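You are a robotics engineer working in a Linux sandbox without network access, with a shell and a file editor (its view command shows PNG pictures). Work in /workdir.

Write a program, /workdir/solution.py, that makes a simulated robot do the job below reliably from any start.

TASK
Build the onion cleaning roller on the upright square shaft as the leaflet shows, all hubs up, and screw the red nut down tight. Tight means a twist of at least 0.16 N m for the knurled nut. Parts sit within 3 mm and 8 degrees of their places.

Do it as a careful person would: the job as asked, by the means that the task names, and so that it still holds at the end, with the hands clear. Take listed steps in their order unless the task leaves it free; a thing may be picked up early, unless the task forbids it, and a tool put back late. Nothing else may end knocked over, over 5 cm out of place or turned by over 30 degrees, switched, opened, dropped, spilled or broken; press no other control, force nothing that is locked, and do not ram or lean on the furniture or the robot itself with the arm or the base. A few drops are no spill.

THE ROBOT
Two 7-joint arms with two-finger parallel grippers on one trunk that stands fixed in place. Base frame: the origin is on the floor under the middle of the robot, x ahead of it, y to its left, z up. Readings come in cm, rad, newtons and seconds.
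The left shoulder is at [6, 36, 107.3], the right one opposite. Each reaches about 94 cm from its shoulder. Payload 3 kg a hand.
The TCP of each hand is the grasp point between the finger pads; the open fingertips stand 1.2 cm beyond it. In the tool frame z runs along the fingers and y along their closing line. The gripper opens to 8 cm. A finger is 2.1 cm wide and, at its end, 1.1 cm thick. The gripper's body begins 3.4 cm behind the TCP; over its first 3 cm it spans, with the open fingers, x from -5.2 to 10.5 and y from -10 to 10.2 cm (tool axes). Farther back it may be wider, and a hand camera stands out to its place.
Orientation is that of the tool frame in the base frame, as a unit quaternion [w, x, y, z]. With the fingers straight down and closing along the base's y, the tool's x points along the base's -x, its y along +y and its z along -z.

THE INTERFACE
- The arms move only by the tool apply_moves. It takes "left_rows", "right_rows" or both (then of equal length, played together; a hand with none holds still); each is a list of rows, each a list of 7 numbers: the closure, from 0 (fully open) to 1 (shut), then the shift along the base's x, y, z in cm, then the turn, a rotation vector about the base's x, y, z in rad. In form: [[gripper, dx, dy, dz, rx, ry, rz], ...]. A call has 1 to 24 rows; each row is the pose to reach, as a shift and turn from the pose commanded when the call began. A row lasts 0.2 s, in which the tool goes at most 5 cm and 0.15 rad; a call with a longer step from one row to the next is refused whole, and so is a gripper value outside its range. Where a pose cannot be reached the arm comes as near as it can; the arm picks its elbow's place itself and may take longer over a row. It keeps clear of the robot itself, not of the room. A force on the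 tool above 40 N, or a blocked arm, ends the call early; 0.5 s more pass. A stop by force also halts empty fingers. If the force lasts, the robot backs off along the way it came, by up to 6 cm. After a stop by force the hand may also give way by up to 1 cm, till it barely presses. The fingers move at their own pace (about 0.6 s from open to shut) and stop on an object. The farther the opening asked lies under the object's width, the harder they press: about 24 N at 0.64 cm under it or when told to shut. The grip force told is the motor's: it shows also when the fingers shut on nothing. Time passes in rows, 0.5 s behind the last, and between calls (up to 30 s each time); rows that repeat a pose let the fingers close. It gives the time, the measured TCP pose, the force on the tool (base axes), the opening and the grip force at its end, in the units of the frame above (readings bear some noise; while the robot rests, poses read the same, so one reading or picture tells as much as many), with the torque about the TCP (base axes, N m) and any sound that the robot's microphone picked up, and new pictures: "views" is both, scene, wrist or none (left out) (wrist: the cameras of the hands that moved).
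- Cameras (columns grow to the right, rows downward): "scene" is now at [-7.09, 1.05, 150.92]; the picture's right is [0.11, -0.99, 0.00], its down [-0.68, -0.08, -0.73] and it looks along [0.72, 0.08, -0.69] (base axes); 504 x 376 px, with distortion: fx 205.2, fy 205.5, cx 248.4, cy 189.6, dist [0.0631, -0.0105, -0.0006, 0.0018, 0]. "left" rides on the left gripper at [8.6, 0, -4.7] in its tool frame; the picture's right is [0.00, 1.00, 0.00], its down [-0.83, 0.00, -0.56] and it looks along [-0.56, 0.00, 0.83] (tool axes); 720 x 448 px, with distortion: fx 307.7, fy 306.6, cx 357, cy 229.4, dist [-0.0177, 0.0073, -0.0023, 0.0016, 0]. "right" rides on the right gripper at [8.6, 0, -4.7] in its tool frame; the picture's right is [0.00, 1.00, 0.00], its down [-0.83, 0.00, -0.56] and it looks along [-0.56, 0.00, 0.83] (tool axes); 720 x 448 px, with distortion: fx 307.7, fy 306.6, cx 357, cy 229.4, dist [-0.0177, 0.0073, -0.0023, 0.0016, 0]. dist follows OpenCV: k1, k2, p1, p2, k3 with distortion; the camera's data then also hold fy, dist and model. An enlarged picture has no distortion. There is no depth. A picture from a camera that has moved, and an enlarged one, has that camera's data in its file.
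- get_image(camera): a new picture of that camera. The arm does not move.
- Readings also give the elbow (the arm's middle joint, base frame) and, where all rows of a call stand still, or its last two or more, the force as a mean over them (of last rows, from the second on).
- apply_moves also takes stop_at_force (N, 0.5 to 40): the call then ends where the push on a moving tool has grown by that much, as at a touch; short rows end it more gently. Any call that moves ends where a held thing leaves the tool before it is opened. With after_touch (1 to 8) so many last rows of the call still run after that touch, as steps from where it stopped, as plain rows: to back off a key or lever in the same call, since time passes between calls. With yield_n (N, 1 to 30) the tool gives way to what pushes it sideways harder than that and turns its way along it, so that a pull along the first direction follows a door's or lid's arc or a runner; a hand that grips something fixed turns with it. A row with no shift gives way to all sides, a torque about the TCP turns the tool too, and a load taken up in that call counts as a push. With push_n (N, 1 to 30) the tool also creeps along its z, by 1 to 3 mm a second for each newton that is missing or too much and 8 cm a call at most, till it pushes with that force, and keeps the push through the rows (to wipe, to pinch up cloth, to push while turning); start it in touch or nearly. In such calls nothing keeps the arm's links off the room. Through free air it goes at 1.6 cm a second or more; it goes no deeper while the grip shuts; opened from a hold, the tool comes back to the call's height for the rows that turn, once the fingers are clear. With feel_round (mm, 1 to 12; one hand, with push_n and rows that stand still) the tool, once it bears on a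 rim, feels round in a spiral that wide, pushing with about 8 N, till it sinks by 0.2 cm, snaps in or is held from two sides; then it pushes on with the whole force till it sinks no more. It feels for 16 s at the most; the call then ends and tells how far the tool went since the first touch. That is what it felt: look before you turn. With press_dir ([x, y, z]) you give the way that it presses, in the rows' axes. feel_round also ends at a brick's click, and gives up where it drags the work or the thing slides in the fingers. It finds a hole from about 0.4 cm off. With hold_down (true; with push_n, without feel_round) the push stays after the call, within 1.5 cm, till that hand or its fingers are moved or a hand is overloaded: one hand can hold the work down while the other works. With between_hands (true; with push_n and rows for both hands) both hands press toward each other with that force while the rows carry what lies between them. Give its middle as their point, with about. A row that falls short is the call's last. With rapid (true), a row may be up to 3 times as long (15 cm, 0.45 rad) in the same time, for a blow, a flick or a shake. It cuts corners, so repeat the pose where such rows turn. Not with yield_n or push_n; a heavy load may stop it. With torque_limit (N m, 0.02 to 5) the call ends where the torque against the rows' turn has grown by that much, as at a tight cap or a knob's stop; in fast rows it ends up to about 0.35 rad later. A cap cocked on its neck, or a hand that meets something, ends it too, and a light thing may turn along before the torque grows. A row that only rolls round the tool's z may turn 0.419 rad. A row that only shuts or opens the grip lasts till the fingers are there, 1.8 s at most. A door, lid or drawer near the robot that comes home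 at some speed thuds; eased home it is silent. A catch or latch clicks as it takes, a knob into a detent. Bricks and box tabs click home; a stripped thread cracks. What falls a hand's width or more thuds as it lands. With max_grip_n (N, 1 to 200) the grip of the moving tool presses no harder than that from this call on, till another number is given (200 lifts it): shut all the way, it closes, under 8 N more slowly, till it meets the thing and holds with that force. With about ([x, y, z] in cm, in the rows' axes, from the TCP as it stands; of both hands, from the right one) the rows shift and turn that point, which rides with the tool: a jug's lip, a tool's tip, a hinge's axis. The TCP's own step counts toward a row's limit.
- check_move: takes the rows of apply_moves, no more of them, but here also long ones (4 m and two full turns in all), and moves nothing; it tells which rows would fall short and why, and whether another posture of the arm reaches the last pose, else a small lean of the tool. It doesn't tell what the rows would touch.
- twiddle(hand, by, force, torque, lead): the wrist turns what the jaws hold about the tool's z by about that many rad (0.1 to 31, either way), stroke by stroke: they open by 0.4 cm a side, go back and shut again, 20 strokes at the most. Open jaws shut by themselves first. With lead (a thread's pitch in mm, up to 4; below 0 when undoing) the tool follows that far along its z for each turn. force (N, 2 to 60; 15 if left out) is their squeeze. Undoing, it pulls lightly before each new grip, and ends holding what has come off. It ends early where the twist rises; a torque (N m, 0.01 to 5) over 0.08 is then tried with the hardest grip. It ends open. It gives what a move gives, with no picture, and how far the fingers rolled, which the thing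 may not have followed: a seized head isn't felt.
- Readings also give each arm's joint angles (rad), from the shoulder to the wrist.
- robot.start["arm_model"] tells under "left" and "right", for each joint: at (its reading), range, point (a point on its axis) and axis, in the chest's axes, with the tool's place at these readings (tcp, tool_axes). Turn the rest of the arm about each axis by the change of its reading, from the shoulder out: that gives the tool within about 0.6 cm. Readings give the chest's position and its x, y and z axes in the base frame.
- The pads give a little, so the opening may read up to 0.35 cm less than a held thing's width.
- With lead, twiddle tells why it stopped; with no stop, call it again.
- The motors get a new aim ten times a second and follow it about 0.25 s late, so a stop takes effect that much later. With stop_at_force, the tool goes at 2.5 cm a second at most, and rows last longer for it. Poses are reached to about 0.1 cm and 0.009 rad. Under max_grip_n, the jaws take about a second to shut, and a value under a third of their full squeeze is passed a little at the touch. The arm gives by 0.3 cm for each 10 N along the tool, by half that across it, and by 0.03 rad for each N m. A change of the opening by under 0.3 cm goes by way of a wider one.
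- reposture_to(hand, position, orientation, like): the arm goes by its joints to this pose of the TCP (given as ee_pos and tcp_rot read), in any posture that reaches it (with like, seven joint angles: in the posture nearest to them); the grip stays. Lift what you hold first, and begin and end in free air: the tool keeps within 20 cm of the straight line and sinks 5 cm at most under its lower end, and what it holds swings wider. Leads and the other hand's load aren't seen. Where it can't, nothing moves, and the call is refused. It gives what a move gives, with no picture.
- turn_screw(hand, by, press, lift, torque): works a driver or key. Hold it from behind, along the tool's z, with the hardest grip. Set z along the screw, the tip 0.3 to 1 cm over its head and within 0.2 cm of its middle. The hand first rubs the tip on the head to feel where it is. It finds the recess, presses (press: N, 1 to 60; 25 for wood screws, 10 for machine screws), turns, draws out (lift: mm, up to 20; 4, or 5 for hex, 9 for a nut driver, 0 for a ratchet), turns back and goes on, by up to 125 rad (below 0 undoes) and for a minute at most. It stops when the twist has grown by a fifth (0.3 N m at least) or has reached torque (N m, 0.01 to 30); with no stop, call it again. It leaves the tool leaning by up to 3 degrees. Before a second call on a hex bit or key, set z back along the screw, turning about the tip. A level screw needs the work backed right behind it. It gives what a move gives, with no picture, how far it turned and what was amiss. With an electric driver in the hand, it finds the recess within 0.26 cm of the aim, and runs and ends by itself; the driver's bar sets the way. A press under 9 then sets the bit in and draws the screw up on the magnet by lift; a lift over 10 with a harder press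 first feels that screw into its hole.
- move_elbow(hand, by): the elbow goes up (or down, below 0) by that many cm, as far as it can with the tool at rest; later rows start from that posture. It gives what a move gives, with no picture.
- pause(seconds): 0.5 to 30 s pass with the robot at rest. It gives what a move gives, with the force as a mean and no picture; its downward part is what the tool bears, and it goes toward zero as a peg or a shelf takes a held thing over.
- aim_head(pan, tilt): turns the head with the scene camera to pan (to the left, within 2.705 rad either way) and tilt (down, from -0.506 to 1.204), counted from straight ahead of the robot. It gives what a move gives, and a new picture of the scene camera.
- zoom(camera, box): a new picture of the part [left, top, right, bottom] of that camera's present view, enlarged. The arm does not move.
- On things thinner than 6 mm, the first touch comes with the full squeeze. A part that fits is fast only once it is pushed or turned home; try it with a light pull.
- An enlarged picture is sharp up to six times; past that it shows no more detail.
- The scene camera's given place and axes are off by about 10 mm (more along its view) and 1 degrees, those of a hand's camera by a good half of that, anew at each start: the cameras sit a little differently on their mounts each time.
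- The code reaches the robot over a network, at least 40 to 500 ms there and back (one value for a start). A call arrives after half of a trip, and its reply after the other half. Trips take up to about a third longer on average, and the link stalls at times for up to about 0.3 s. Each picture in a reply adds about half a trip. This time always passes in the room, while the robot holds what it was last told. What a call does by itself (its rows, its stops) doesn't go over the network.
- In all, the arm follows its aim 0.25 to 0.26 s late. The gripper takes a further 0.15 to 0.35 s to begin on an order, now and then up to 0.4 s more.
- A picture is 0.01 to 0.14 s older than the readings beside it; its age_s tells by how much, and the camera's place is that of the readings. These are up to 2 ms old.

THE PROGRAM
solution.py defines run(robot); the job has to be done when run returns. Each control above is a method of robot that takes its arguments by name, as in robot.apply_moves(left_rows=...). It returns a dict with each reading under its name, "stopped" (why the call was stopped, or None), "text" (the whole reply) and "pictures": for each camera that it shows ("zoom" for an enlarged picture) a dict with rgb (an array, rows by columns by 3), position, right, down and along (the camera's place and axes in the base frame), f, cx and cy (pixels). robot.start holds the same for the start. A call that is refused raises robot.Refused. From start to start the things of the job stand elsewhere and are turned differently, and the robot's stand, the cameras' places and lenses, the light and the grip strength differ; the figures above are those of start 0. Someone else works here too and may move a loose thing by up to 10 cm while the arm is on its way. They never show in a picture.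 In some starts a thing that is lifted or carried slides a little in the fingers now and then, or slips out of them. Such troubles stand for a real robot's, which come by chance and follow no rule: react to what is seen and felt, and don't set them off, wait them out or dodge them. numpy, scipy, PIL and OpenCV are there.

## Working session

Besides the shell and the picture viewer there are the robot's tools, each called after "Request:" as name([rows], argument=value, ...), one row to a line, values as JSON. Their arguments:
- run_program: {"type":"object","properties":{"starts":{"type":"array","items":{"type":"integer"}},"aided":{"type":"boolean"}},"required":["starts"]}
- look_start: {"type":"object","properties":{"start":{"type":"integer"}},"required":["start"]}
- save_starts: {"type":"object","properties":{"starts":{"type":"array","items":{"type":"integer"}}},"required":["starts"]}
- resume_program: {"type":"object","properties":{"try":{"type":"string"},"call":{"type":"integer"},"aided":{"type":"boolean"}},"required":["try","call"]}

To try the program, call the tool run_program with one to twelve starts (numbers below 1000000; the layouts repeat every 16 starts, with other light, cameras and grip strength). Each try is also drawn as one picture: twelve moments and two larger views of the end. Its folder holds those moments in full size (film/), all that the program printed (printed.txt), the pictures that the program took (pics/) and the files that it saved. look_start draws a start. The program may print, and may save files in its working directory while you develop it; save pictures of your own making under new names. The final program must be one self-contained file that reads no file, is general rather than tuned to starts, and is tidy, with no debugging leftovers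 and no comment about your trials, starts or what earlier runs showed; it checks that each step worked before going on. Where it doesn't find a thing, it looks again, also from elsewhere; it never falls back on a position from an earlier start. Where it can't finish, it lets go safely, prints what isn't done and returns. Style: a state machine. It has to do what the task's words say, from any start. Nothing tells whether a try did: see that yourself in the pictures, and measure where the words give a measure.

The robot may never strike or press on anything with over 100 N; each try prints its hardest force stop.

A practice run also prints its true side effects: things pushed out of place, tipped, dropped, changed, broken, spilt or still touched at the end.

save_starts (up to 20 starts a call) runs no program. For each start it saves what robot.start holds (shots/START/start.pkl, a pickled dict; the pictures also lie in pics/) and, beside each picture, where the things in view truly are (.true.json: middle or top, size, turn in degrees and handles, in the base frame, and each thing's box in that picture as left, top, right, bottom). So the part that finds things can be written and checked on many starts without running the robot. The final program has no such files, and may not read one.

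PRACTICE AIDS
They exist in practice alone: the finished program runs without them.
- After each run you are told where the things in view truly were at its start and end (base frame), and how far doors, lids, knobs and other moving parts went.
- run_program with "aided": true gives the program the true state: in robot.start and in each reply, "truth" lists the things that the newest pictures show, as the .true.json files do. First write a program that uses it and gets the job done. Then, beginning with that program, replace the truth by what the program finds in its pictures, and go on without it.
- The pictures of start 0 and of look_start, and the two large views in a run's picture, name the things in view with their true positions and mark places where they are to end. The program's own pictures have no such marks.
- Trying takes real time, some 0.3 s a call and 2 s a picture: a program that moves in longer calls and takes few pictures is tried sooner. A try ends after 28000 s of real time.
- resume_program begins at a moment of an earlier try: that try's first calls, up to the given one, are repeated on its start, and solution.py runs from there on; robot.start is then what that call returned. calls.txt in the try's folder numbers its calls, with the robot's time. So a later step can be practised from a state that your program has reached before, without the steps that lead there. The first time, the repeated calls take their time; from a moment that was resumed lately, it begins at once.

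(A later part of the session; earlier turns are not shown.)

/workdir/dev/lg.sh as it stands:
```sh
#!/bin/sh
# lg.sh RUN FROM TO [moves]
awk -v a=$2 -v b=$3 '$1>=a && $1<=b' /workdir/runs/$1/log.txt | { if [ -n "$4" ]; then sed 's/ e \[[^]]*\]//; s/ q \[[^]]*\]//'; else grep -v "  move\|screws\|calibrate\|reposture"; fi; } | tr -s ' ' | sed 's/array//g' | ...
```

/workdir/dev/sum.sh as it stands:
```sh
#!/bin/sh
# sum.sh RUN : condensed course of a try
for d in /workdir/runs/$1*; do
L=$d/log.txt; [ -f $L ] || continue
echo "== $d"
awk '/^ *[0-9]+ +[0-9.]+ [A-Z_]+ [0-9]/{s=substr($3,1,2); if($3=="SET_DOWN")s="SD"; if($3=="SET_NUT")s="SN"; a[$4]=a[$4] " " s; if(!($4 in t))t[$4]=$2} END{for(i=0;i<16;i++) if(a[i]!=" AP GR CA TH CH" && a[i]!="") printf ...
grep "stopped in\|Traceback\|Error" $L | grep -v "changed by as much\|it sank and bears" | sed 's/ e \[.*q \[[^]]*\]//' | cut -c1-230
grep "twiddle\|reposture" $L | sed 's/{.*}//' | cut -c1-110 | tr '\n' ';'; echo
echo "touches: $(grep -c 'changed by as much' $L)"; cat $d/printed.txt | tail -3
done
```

```bash
cd /workdir; dev/sum.sh 040 | grep -v "twiddle\|reposture" | cut -c1-330; for r in 040_start270 040_start382; do n=$(grep -m1 "APPROACH 8" runs/$r/log.txt | awk '{print $1}'); echo $r $n; W=200 dev/lg.sh $r $n $((n+42)) m | grep -v "move right [0-9]* {}\|plan 0 /\|stop_at_force': 6" | sed 's/(right hand): the force on the tool//; s/; the commanded.*//' | head -60; done
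```

```text
== /workdir/runs/040_start248
0(0): FI SU AP GR CA TH CH | 7(354): AP GR AP AP GR CA TH CH | 8(414): AP AP DR AP GR CA TH CH | 15(732): AP GR CA SN TI CH | 
touches: 1
calls 318 sim 945.5 real 1173 cpu 135
== /workdir/runs/040_start255
0(0): FI SU AP GR CA TH CH | 3(209): AP SU AP GR CA TH CH | 7(390): AP AP SU AP GR CA TH CH | 14(699): AP AP GR CA TH CH | 15(747): AP GR CA SN TI CH | 
touches: 1
calls 333 sim 977.0 real 1239 cpu 153
== /workdir/runs/040_start264
0(0): FI SU AP GR CA TH CH | 4(263): AP GR CA CH CH SU AP GR CA TH CH | 8(493): AP AP DR AP GR CA TH CH | 9(594): AP GR AP AP SU AP GR CA TH CH | 15(889): AP GR CA SN TI CH | 
 107  285.1    move left 4 {} [62.85, 29.86, 79.72] stopped in row 4 (left hand): the held thing left the tool; the commanded pose is now the measured one 
touches: 1
calls 349 sim 1096.0 real 1307 cpu 161
== /workdir/runs/040_start270
0(0): FI SU AP GR CA TH CH | 4(219): AP AP DR AP AP DR AP GR CA TH CH | 5(434): AP AP AP GR CA TH CH | 8(552): AP AP DR DR AP SU AP AP DR DR DR DR DR DR SU AP SU AP AP DR DR DR DR DR DR SU AP AP DR DR DR DR DR DR SU AP SU AP AP DR DR DR DR DR DR SU AP AP DR DR DR DR DR DR SU AP | 
touches: 2
Not done: survey did not succeed. Still to fit: yellow star, white spacer, blue star, end flange, ball bearing, white spacer, drive pulley, knurled nut.
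calls 299 sim 1772.2 real 3503 cpu 1756
== /workdir/runs/040_start271
0(0): FI SU AP GR CA TH CH | 4(250): AP GR CA CA CH CH SU AP AP GR CA TH CH | 14(719): AP AP GR CA TH CH | 15(768): AP GR CA CA SN TI CH | 
 110  270.4    move left 20 {} [65.93, 24.97, 104.45] stopped in row 16 (left hand): the held thing left the tool; the commanded pose is now the measured one thud
touches: 2
calls 340 sim 1006.3 real 1247 cpu 161
== /workdir/runs/040_start318
0(0): FI SU AP GR CA TH CH | 2(118): AP AP GR CA TH CH | 4(200): AP AP DR AP AP DR AP GR CA TH CH | 5(391): AP AP GR CA TH CH | 6(428): AP GR CA CA CH CH SU AP GR CA TH CH | 8(545): AP AP DR DR AP AP DR DR DR DR DR DR DR SU AP AP DR DR DR DR DR DR DR SU AP AP DR AP GR CA TH CH | 10(926): AP AP GR CA TH CH | 15(1090): AP GR CA SN
 152  451.0    move right 19 {} [64.76, -17.92, 104.54] stopped in row 16 (right hand): the held thing left the tool; the commanded pose is now the measured one thud
touches: 1
calls 392 sim 1294.5 real 2147 cpu 448
== /workdir/runs/040_start334
0(0): FI SU AP GR CA TH CH | 1(81): AP GR AP AP GR CA TH CH | 4(215): AP AP DR AP GR CA TH CH | 7(392): AP AP GR CA TH CH | 8(431): AP AP DR DR AP AP DR AP AP DR AP GR CA TH CH | 10(702): AP AP GR CA TH CH | 12(780): AP GR AP GR CA TH CH | 13(821): AP AP GR CA TH CH | 15(885): AP GR CA SN TI CH | 
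touches: 5
calls 352 sim 1097.3 real 1550 cpu 242
== /workdir/runs/040_start350
0(0): FI SU AP GR CA TH CH | 4(194): AP AP DR AP GR CA TH CH | 8(418): AP AP DR DR AP AP DR DR AP AP DR AP GR CA TH CH | 15(878): AP GR CA SN TI CH | 
touches: 1
calls 324 sim 1090.2 real 1506 cpu 235
== /workdir/runs/040_start366
0(0): FI SU AP GR CA TH CH | 3(161): AP SU AP GR CA TH CH | 4(215): AP AP DR AP AP DR AP GR CA TH CH | 5(424): AP AP SU AP GR CA CA CA CA TH CH GR CA CA TH CA TH CH | 8(607): AP AP DR DR AP AP DR AP AP DR AP GR CA TH CH | 10(886): AP AP GR CA TH CH | 13(997): AP GR CA TH CA TH CH | 15(1072): AP GR CA SN TI CH | 
touches: 15
calls 404 sim 1295.6 real 1825 cpu 282
== /workdir/runs/040_start382
0(0): FI SU AP GR CA TH CH | 4(208): AP AP DR AP AP DR AP GR CA TH CH | 8(502): AP AP DR DR AP AP DR DR DR DR DR DR DR SU AP AP DR DR DR DR DR DR DR SU AP AP DR DR DR DR DR DR DR SU AP AP DR DR DR DR DR DR DR SU AP AP DR DR DR DR DR DR | 
touches: 1
Not done: drag did not succeed. Still to fit: yellow star, white spacer, blue star, end flange, ball bearing, white spacer, drive pulley, knurled nut.
calls 281 sim 1022.1 real 2098 cpu 625
== /workdir/runs/040_start398
0(0): FI SU AP GR CA TH CH | 2(122): AP AP GR CA TH CH | 4(223): AP AP DR AP GR CA TH CH | 7(408): AP AP GR CA TH CA CA TH CH | 8(469): AP AP DR DR AP AP DR DR DR DR DR DR DR SU AP AP DR DR DR DR DR DR DR SU AP AP DR DR DR DR DR DR DR SU AP AP DR DR DR DR DR DR DR SU AP AP DR DR DR DR DR DR | 
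touches: 5
Not done: drag did not succeed. Still to fit: yellow star, white spacer, blue star, end flange, ball bearing, white spacer, drive pulley, knurled nut.
calls 280 sim 995.0 real 2100 cpu 634
== /workdir/runs/040_start414
0(0): FI SU AP AP GR AP AP GR AP GR CA TH CH | 1(180): AP SU AP GR CA TH CH | 2(241): AP SU AP GR CA TH CH | 4(338): AP AP DR AP GR CA TH CH | 8(570): AP AP DR DR AP AP DR DR DR AP AP DR AP GR CA TH CH | 15(1066): AP GR CA SN TI CH | 
touches: 2
calls 369 sim 1290.2 real 1714 cpu 260
040_start270 178
 178 552.1 fit white spacer place [ 64.06 -17.37 86.59] moved [-0. 0.06 -0.11] turn [0. 0. 0.] score 0.61 0.9
 178 552.1 colour 1.0
 178 552.1 APPROACH 8 yellow star
 180 559.1 reposture_to {'hand': 'right', 'position': [54.963750000000005, -36.00625, 116.38616233926284], 'orientation': [-0.000249971543264127, -0.015078531662424958, 0.9998862812325873, -2.00646627
 181 561.1 APPROACH 8 yellow star
 181 561.1 DRAG 8 yellow star
 181 561.1 plan 17 / 150 (1.5, ([ 89.34, -40.6 , 99.31, 2.43, 0. , 0.6 ]))
 184 569.5 parts [('yellow', 92.9, -43.6, 0.93)] 0.3
 184 569.5 fit yellow star place [ 92.9 -43.52 74. ] moved [-0.02 0.05 0. ] turn [0. 0. 1.16] score 0.82 2.3
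 184 569.5 DRAG 8 yellow star
 184 569.5 plan 12 / 150 (1.5, ([ 89.34, -40.6 , 99.31, 2.43, 0. , 0.6 ]))
 185 569.5 parts [('yellow', 92.9, -43.6, 0.93)] 0.3
 185 569.5 fit yellow star place [ 92.91 -43.52 74. ] moved [-0.02 0.05 0. ] turn [0. 0. 1.18] score 0.82 1.8
 185 569.5 plan 2 / 1752 (0.24, ([ 91.18, -34.74, 78.93, 3.63, 0.72, 0.3 ]))
 191 626.8 move right 7 {'stop_at_force': 3} [93.92, -42.28, 79.2] F [-0.4, 0.4, -0.3] w 8.0 
 192 632.2 move right 23 {'push_n': 4, 'press_dir': [0, 0, -1]} [91.17, -34.76, 78.82] F [-0.4, -1.1, 3.1] w 8.0 
 193 636.5 plan 14 / 150 (1.5, ([ 85.66, -35.5 , 99.31, 3.03, 0. , 0.6 ]))
 195 640.5 parts [] 0.3
 195 640.5 fit yellow star place [ 89.27 -36.92 74. ] moved [-0.89 -0.9 0. ] turn [ 0. 0. 43.49] score 0.06 2.2
 195 640.5 fit yellow star place [ 88.97 -37.37 74.55] moved [-1.19 -1.35 -0.06] turn [-13.79 1.22 -55.98] score 0.09 2.3
 195 640.5 fit yellow star place [ 89.26 -36.92 75.8 ] moved [-0.9 -0.9 0. ] turn [ 0. 0. 37.91] score 0.07 2.1
 195 640.5 fit yellow star place [ 89.06 -37.1 76.99] moved [-1.1 -1.08 0.59] turn [ -8.69 5.49 -14.11] score 0.10 1.9
 195 640.5 APPROACH 8 yellow star
 195 640.5 SURVEY 8 yellow star
 195 640.5 plan 24 / 150 (1.5, ([ 80.54, -24.9 , 107.31, 3.02, 0. , 0.6 ]))
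 197 652.9 parts [('yellow', 91.3, -51.7, 0.92), ('blue', 92.0, -25.1, 0.92)] 1.6
 197 652.9 plan 87 / 150 (1.5, ([ 59.55, -24.9 , 107.31, 3.02, 0. , 0.6 ]))
 199 657.9 parts [('end', 44.4, -27.1, 1.92), ('ball', 44.1, -17.8, 1.2), ('white', 37.4, -17.6, 0.92)] 2.0
 199 657.9 plan 104 / 150 (1.5, ([ 40.68, -21.56, 107.31, 2.12, -0. , 0.6 ]))
 201 663.5 parts [('end', 44.3, -27.1, 1.48), ('ball', 44.1, -17.8, 1.14), ('drive', 34.0, -38.4, 1.0), ('knurled', 36.0, -25.6, 1.0), ('white', 37.5, -17.6, 0.92), ('white', 31.9, -10.8, 0.91)] 2.1
 201 663.5 find_board [ 66.5 -37.25 74. 4.63] 1.5
 201 663.5 APPROACH 8 yellow star
 204 676.9 reposture_to {'hand': 'right', 'position': [54.98375, -36.00125, 116.38866233926284], 'orientation': [0.00025006716742103263, -0.011658760260991692, 0.9999319952845825, -0.00012482700873137
 205 678.9 APPROACH 8 yellow star
 205 678.9 DRAG 8 yellow star
 205 678.9 plan 10 / 150 (1.5, ([ 85.11, -46.37, 101.02, 2.43, 0. , 0.3 ]))
 208 687.0 parts [('yellow', 91.3, -51.9, 0.92)] 0.5
 208 687.0 fit yellow star place [ 91.31 -51.9 74. ] moved [ 0.04 -0.01 0. ] turn [0. 0. 0.79] score 0.83 2.2
 208 687.0 DRAG 8 yellow star
 208 687.0 plan 8 / 150 (1.5, ([ 85.11, -46.38, 101.02, 2.43, 0. , 0.3 ]))
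 210 719.0 parts [('yellow', 91.3, -51.9, 0.92)] 0.4
 210 719.0 fit yellow star place [ 91.32 -51.91 74. ] moved [ 0.05 -0.03 0. ] turn [0. 0. 0.81] score 0.83 2.2
 210 719.0 DRAG 8 yellow star
 210 719.0 plan 8 / 150 (1.5, ([ 85.11, -46.38, 101.02, 2.43, 0. , 0.3 ]))
 211 719.0 parts [('yellow', 91.3, -51.9, 0.92)] 0.4
 211 719.0 fit yellow star place [ 91.32 -51.91 74. ] moved [ 0.05 -0.03 0. ] turn [0. 0. 0.73] score 0.83 1.9
 211 719.0 DRAG 8 yellow star
 211 719.0 plan 8 / 150 (1.5, ([ 85.11, -46.38, 101.02, 2.43, 0. , 0.3 ]))
 212 719.0 parts [('yellow', 91.3, -51.9, 0.92)] 0.3
 212 719.0 fit yellow star place [ 91.32 -51.91 74. ] moved [ 0.05 -0.02 0. ] turn [0. 0. 0.86] score 0.83 1.8
 212 719.0 DRAG 8 yellow star
 212 719.0 plan 8 / 150 (1.5, ([ 85.11, -46.38, 101.02, 2.43, 0. , 0.3 ]))
 213 719.0 parts [('yellow', 91.3, -51.9, 0.92)] 0.3
 213 719.0 fit yellow star place [ 91.32 -51.91 74. ] moved [ 0.05 -0.02 0. ] turn [0. 0. 0.88] score 0.83 1.7
 213 719.0 DRAG 8 yellow star
 213 719.0 plan 8 / 150 (1.5, ([ 85.11, -46.38, 101.02, 2.43, 0. , 0.3 ]))
 214 719.0 parts [('yellow', 91.3, -51.9, 0.92)] 0.3
 214 719.0 fit yellow star place [ 91.33 -51.91 74. ] moved [ 0.05 -0.02 0. ] turn [0. 0. 0.87] score 0.83 1.8
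 214 719.0 SURVEY 8 yellow star
 214 719.0 plan 18 / 150 (1.5, ([ 86.54, -14.9 , 107.31, 3.03, 0. , 0.6 ]))
040_start382 171
 171 502.3 fit white spacer place [ 64.01 -17.46 86.59] moved [ 0.03 0.06 -0.08] turn [0. 0. 0.] score 0.61 1.0
 171 502.3 colour 1.0
 171 502.3 APPROACH 8 yellow star
 173 508.8 reposture_to {'hand': 'right', 'position': [55.0, -35.985, 116.35114521010784], 'orientation': [-0.00012523169386841453, -0.006062385903403855, 0.9999815845085173, -0.0002498760017042674], 
 174 510.7 APPROACH 8 yellow star
 174 510.7 DRAG 8 yellow star
 174 510.7 plan 17 / 150 (1.5, ([ 89.46, -40.62, 99.27, 2.41, 0. , 0.6 ]))
 177 519.5 parts [('yellow', 92.8, -43.6, 0.92)] 0.4
 177 519.5 fit yellow star place [ 92.88 -43.67 73.96] moved [ 0.04 -0.03 0. ] turn [0. 0. 1.15] score 0.83 1.8
 177 519.5 DRAG 8 yellow star
 177 519.5 plan 12 / 150 (1.5, ([ 89.46, -40.62, 99.27, 2.41, 0. , 0.6 ]))
 178 519.5 parts [('yellow', 92.8, -43.6, 0.92)] 0.3
 178 519.5 fit yellow star place [ 92.88 -43.67 73.96] moved [ 0.04 -0.03 0. ] turn [0. 0. 1.01] score 0.83 2.0
 178 519.5 plan 3 / 1752 (0.27, ([ 91.12, -34.92, 78.88, 3.61, 0.72, 0.3 ]))
 184 574.6 move right 8 {'stop_at_force': 3} [93.83, -42.48, 79.23] F [-0.2, 0.2, 0.6] w 7.92 stopped in row 8  changed by as much as was asked
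 185 579.9 move right 23 {'push_n': 4, 'press_dir': [0, 0, -1]} [91.1, -34.98, 79.22] F [-0.2, -1.2, 4.5] w 7.88 
 186 584.0 plan 14 / 150 (1.5, ([ 85.63, -35.62, 99.27, 3.01, 0. , 0.6 ]))
 188 588.4 parts [('yellow', 90.3, -36.2, 0.92)] 0.3
 188 588.4 fit yellow star place [ 90.21 -36.1 73.96] moved [-0.06 0.11 0. ] turn [0. 0. 3.28] score 0.82 1.8
 188 588.4 APPROACH 8 yellow star
 191 601.4 APPROACH 8 yellow star
 191 601.4 DRAG 8 yellow star
 191 601.4 plan 24 / 150 (1.5, ([ 86.84, -33.08, 99.27, 2.41, 0. , 0.6 ]))
 194 609.7 parts [('yellow', 90.2, -36.1, 0.92)] 0.4
 194 609.7 fit yellow star place [ 90.24 -36.11 73.96] moved [ 0.03 -0.01 0. ] turn [0. 0. 3.21] score 0.83 1.9
 194 609.7 DRAG 8 yellow star
 194 609.7 plan 19 / 150 (1.5, ([ 86.84, -33.08, 99.27, 2.41, 0. , 0.6 ]))
 195 609.7 parts [('yellow', 90.2, -36.1, 0.92)] 0.3
 195 609.7 fit yellow star place [ 90.23 -36.12 73.96] moved [ 0.02 -0.01 0. ] turn [0. 0. 3.27] score 0.83 1.9
 195 609.7 DRAG 8 yellow star
 195 609.7 plan 14 / 150 (1.5, ([ 87.81, -23.32, 99.27, 2.71, 0. , 0.6 ]))
 197 620.1 parts [('blue', 91.9, -25.4, 0.89)] 0.3
 197 620.1 fit blue star place [ 91.99 -25.29 73.96] moved [0.05 0.07 0. ] turn [ 0. 0. 18.14] score 0.76 1.8
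 197 620.1 DRAG 8 yellow star
 197 620.1 plan 19 / 150 (1.5, ([ 86.84, -33.08, 99.27, 2.41, 0. , 0.6 ]))
 199 653.5 parts [('yellow', 90.2, -36.1, 0.92)] 0.3
 199 653.5 fit yellow star place [ 90.24 -36.14 73.96] moved [ 0.03 -0.03 0. ] turn [0. 0. 3.32] score 0.83 1.8
 199 653.5 DRAG 8 yellow star
 199 653.5 plan 19 / 150 (1.5, ([ 86.84, -33.08, 99.27, 2.41, -0. , 0.6 ]))
 200 653.5 parts [('yellow', 90.2, -36.1, 0.92)] 0.3
 200 653.5 fit yellow star place [ 90.25 -36.14 73.96] moved [ 0.03 -0.04 0. ] turn [0. 0. 3.31] score 0.83 2.0
 200 653.5 DRAG 8 yellow star
 200 653.5 plan 19 / 150 (1.5, ([ 86.84, -33.08, 99.27, 2.41, -0. , 0.6 ]))
 201 653.5 parts [('yellow', 90.2, -36.1, 0.92)] 0.3
 201 653.5 fit yellow star place [ 90.25 -36.14 73.96] moved [ 0.03 -0.04 0. ] turn [0. 0. 3.32] score 0.83 1.8
 201 653.5 DRAG 8 yellow star
 201 653.5 plan 19 / 150 (1.5, ([ 86.84, -33.08, 99.27, 2.41, -0. , 0.6 ]))
 202 653.5 parts [('yellow', 90.2, -36.1, 0.92)] 0.3
 202 653.5 fit yellow star place [ 90.24 -36.14 73.96] moved [ 0.03 -0.04 0. ] turn [0. 0. 3.31] score 0.83 1.9
 202 653.5 SURVEY 8 yellow star
 202 653.5 plan 23 / 150 (1.5, ([ 81.59, -22.47, 107.27, 2.41, -0. , 0.6 ]))
 204 670.2 parts [('yellow', 90.3, -36.1, 0.96), ('blue', 91.9, -25.4, 0.93)] 1.4
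 204 670.2 plan 74 / 150 (1.5, ([ 61.64, -21.61, 107.27, 2.11, 0. , 0.6 ]))
 206 674.4 parts [('end', 44.4, -27.2, 1.85), ('ball', 44.0, -17.9, 1.19), ('yellow', 90.3, -36.2, 0.94)] 1.7
 206 674.4 plan 103 / 150 (1.5, ([ 41.9 , -21.1 , 107.27, 1.81, 0. , 0.6 ]))
 208 678.9 parts [('end', 44.2, -27.2, 1.54), ('ball', 44.0, -17.9, 1.12), ('drive', 33.8, -38.6, 1.0), ('knurled', 35.9, -25.8, 1.0), ('white', 37.4, -17.7, 0.93), ('white', 31.8, -10.9, 0.92)] 1.5
 208 678.9 find_board [ 65.5 -37.25 73.96 4.63] 1.2
 208 678.9 APPROACH 8 yellow star
 210 689.5 APPROACH 8 yellow star
 210 689.5 DRAG 8 yellow star
```

```bash
cd /workdir; ls; ls src dev/src_036; md5sum solution.py dev/solution_final_036.py; diff -r src dev/src_036; cat build.sh
```

```text
build.sh
dev
mont.py
pics
runs
shots
solution.py
src
start0
v
dev/src_036:
10_base.py
20_parts.py
30_arm.py
40_plan.py
50_hand.py
60_job.py

src:
10_base.py
20_parts.py
30_arm.py
40_plan.py
50_hand.py
60_job.py
f3772b0cb88afed3300f63c2cfe3e944  solution.py
bb1cd6ea8332c267d2f3cea5e5261c13  dev/solution_final_036.py
diff -r src/30_arm.py dev/src_036/30_arm.py
122c122
< FOREARM_BALLS = np.array([(0, 0, 6), (4, 0, 6), (8.5, 0, 6.6), (9.5, -5, 4.8), (9, -8, 4.8),
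---
> FOREARM_BALLS = np.array([(0, 0, 6), (4, 0, 6), (8.5, 0, 6), (9.5, -5, 4.8), (9, -8, 4.8),
diff -r src/40_plan.py dev/src_036/40_plan.py
7d6
< ROLL = 0.72                 # the roll with which a fingertip reaches round a corner
68,72c67,70
< def touch_poses(point, yaws, roll, leans, sides):
<     """Poses that set the edge of one open finger on a point; a roll dips that finger."""
<     tools = tool_axes(np.c_[np.zeros((len(yaws), 3)), yaws, -roll * sides, leans])
<     tip = np.c_[0.15 - FINGER_HALF + 0 * sides, sides * (OPENING / 2 + 0.55 * (1 + roll)),
<                 FINGERTIP + 0 * sides]
---
> def touch_poses(point, yaws, leans, sides):
>     """Poses that set the edge of one open finger on a point."""
>     tools = leaning(yaws, leans)
>     tip = np.c_[0.15 - FINGER_HALF + 0 * sides, sides * (OPENING / 2 + 0.55), FINGERTIP + 0 * sides]
diff -r src/50_hand.py dev/src_036/50_hand.py
22d21
<         self.stopped = reply.get("stopped") or ""
50c49
<         reached = not self.stopped and apart(self.measured, self.pose) < 0.8
---
>         reached = not reply["stopped"] and apart(self.measured, self.pose) < 0.8
56c55
<         if "row's line" in self.stopped:
---
>         if "row's line" in (reply["stopped"] or ""):
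diff -r src/60_job.py dev/src_036/60_job.py
268c268
<     def plan_drag(self, hand, part, roll, board_gap):
---
>     def plan_drag(self, hand, part, board_gap):
281c281
<                 way = self.plan_stroke(hand, part, shift, roll, board_gap)
---
>                 way = self.plan_stroke(hand, part, shift, board_gap)
287c287
<     def plan_stroke(self, hand, part, shift, roll, board_gap):
---
>     def plan_stroke(self, hand, part, shift, board_gap):
289,292c289,291
<         fingers, points = finger_balls(OPENING), drag_points(part, shift)
<         leans = np.linspace(0.15, 0.3, 4) if roll else np.linspace(0.2, 1.2, 11)    # keep the palm up
<         yaws, leans, sides = combinations(hand.yaws(0.1), leans, (-1, 1))
<         poses = np.concatenate([touch_poses(point, yaws, roll, leans, sides) for point in points])
---
>         fingers = finger_balls(OPENING)
>         yaws, leans, sides = combinations(hand.yaws(0.1), np.linspace(0.2, 1.2, 11), (-1, 1))
>         poses = np.concatenate([touch_poses(point, yaws, leans, sides) for point in drag_points(part, shift)])
300c299
<         """Lists the drags that may free a part, each as (part, hand, roll, gap to the leaflet).
---
>         """Lists the drags that may free a part, each as (part, hand, gap to keep from the leaflet).
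311,314c310,312
<         tighter = (ROLL, -0.6), (0, -0.6), (0, -1.5), (0, -2.2)
<         self.to_drag = ([(part, hand, roll, 0.1) for roll in (0, ROLL) for hand in hands]
<                         + [(other, self.by_distance(other.place)[0], 0, 0.3) for other in near[:2]]
<                         + [(part, hand, roll, gap) for roll, gap in tighter for hand in hands])
---
>         self.to_drag = ([(part, hand, 0.1) for hand in hands]
>                         + [(other, self.by_distance(other.place)[0], 0.3) for other in near[:2]]
>                         + [(part, hand, gap) for gap in (-0.6, -1.5, -2.2) for hand in hands])
425c423
<         part, hand, roll, board_gap = self.to_drag.pop(0)
---
>         part, hand, board_gap = self.to_drag.pop(0)
430c428
<         way = self.plan_drag(hand, part, roll, board_gap)
---
>         way = self.plan_drag(hand, part, board_gap)
436,438c434
<             for _ in range(3):      # a first touch may be the hand's, and not the fingertip's
<                 if hand.follow([raised(touch, 0.3)], stride=0.2, stop_at_force=3):
<                     break
---
>             hand.follow([raised(touch, 0.3)], stride=0.2, stop_at_force=4)
536,537d531
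<             if "sank and bears" in hand.stopped:    # this is surer than the height as it was seen
<                 on_stud = STUD_TOP - 0.15
543c537
<         self.nut_height, self.held = min(self.held_height(), STUD_TOP - 0.7), None
---
>         self.nut_height, self.held = self.held_height(), None
556,557c550,552
<             hand.read(self.robot.twiddle(hand=hand.name, by=31, force=SQUEEZE, torque=TWIST,
<                                          lead=THREAD_PITCH_MM))
---
>             reply = self.robot.twiddle(hand=hand.name, by=31, force=SQUEEZE, torque=TWIST,
>                                        lead=THREAD_PITCH_MM)
>             hand.read(reply)
559c554
<             if hand.stopped:
---
>             if reply["stopped"]:
561c556
<         self.fitted = "torque asked for" in hand.stopped
---
>         self.fitted = "torque asked for" in (reply["stopped"] or "")
#!/bin/sh
# build.sh [final]
cd /workdir
python3 - "$1" <<'P'
import sys, glob
s='\n\n'.join(open(f).read().rstrip('\n')+'\n' for f in sorted(glob.glob('src/*.py')))
if sys.argv[1]!='final': s+=open('dev/debug.py').read()
if sys.argv[1] not in ('final',''): s+=open(sys.argv[1]).read()
open('solution.py','w').write(s); compile(s,'solution.py','exec'); print(len(s.splitlines()),'lines')
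P
```

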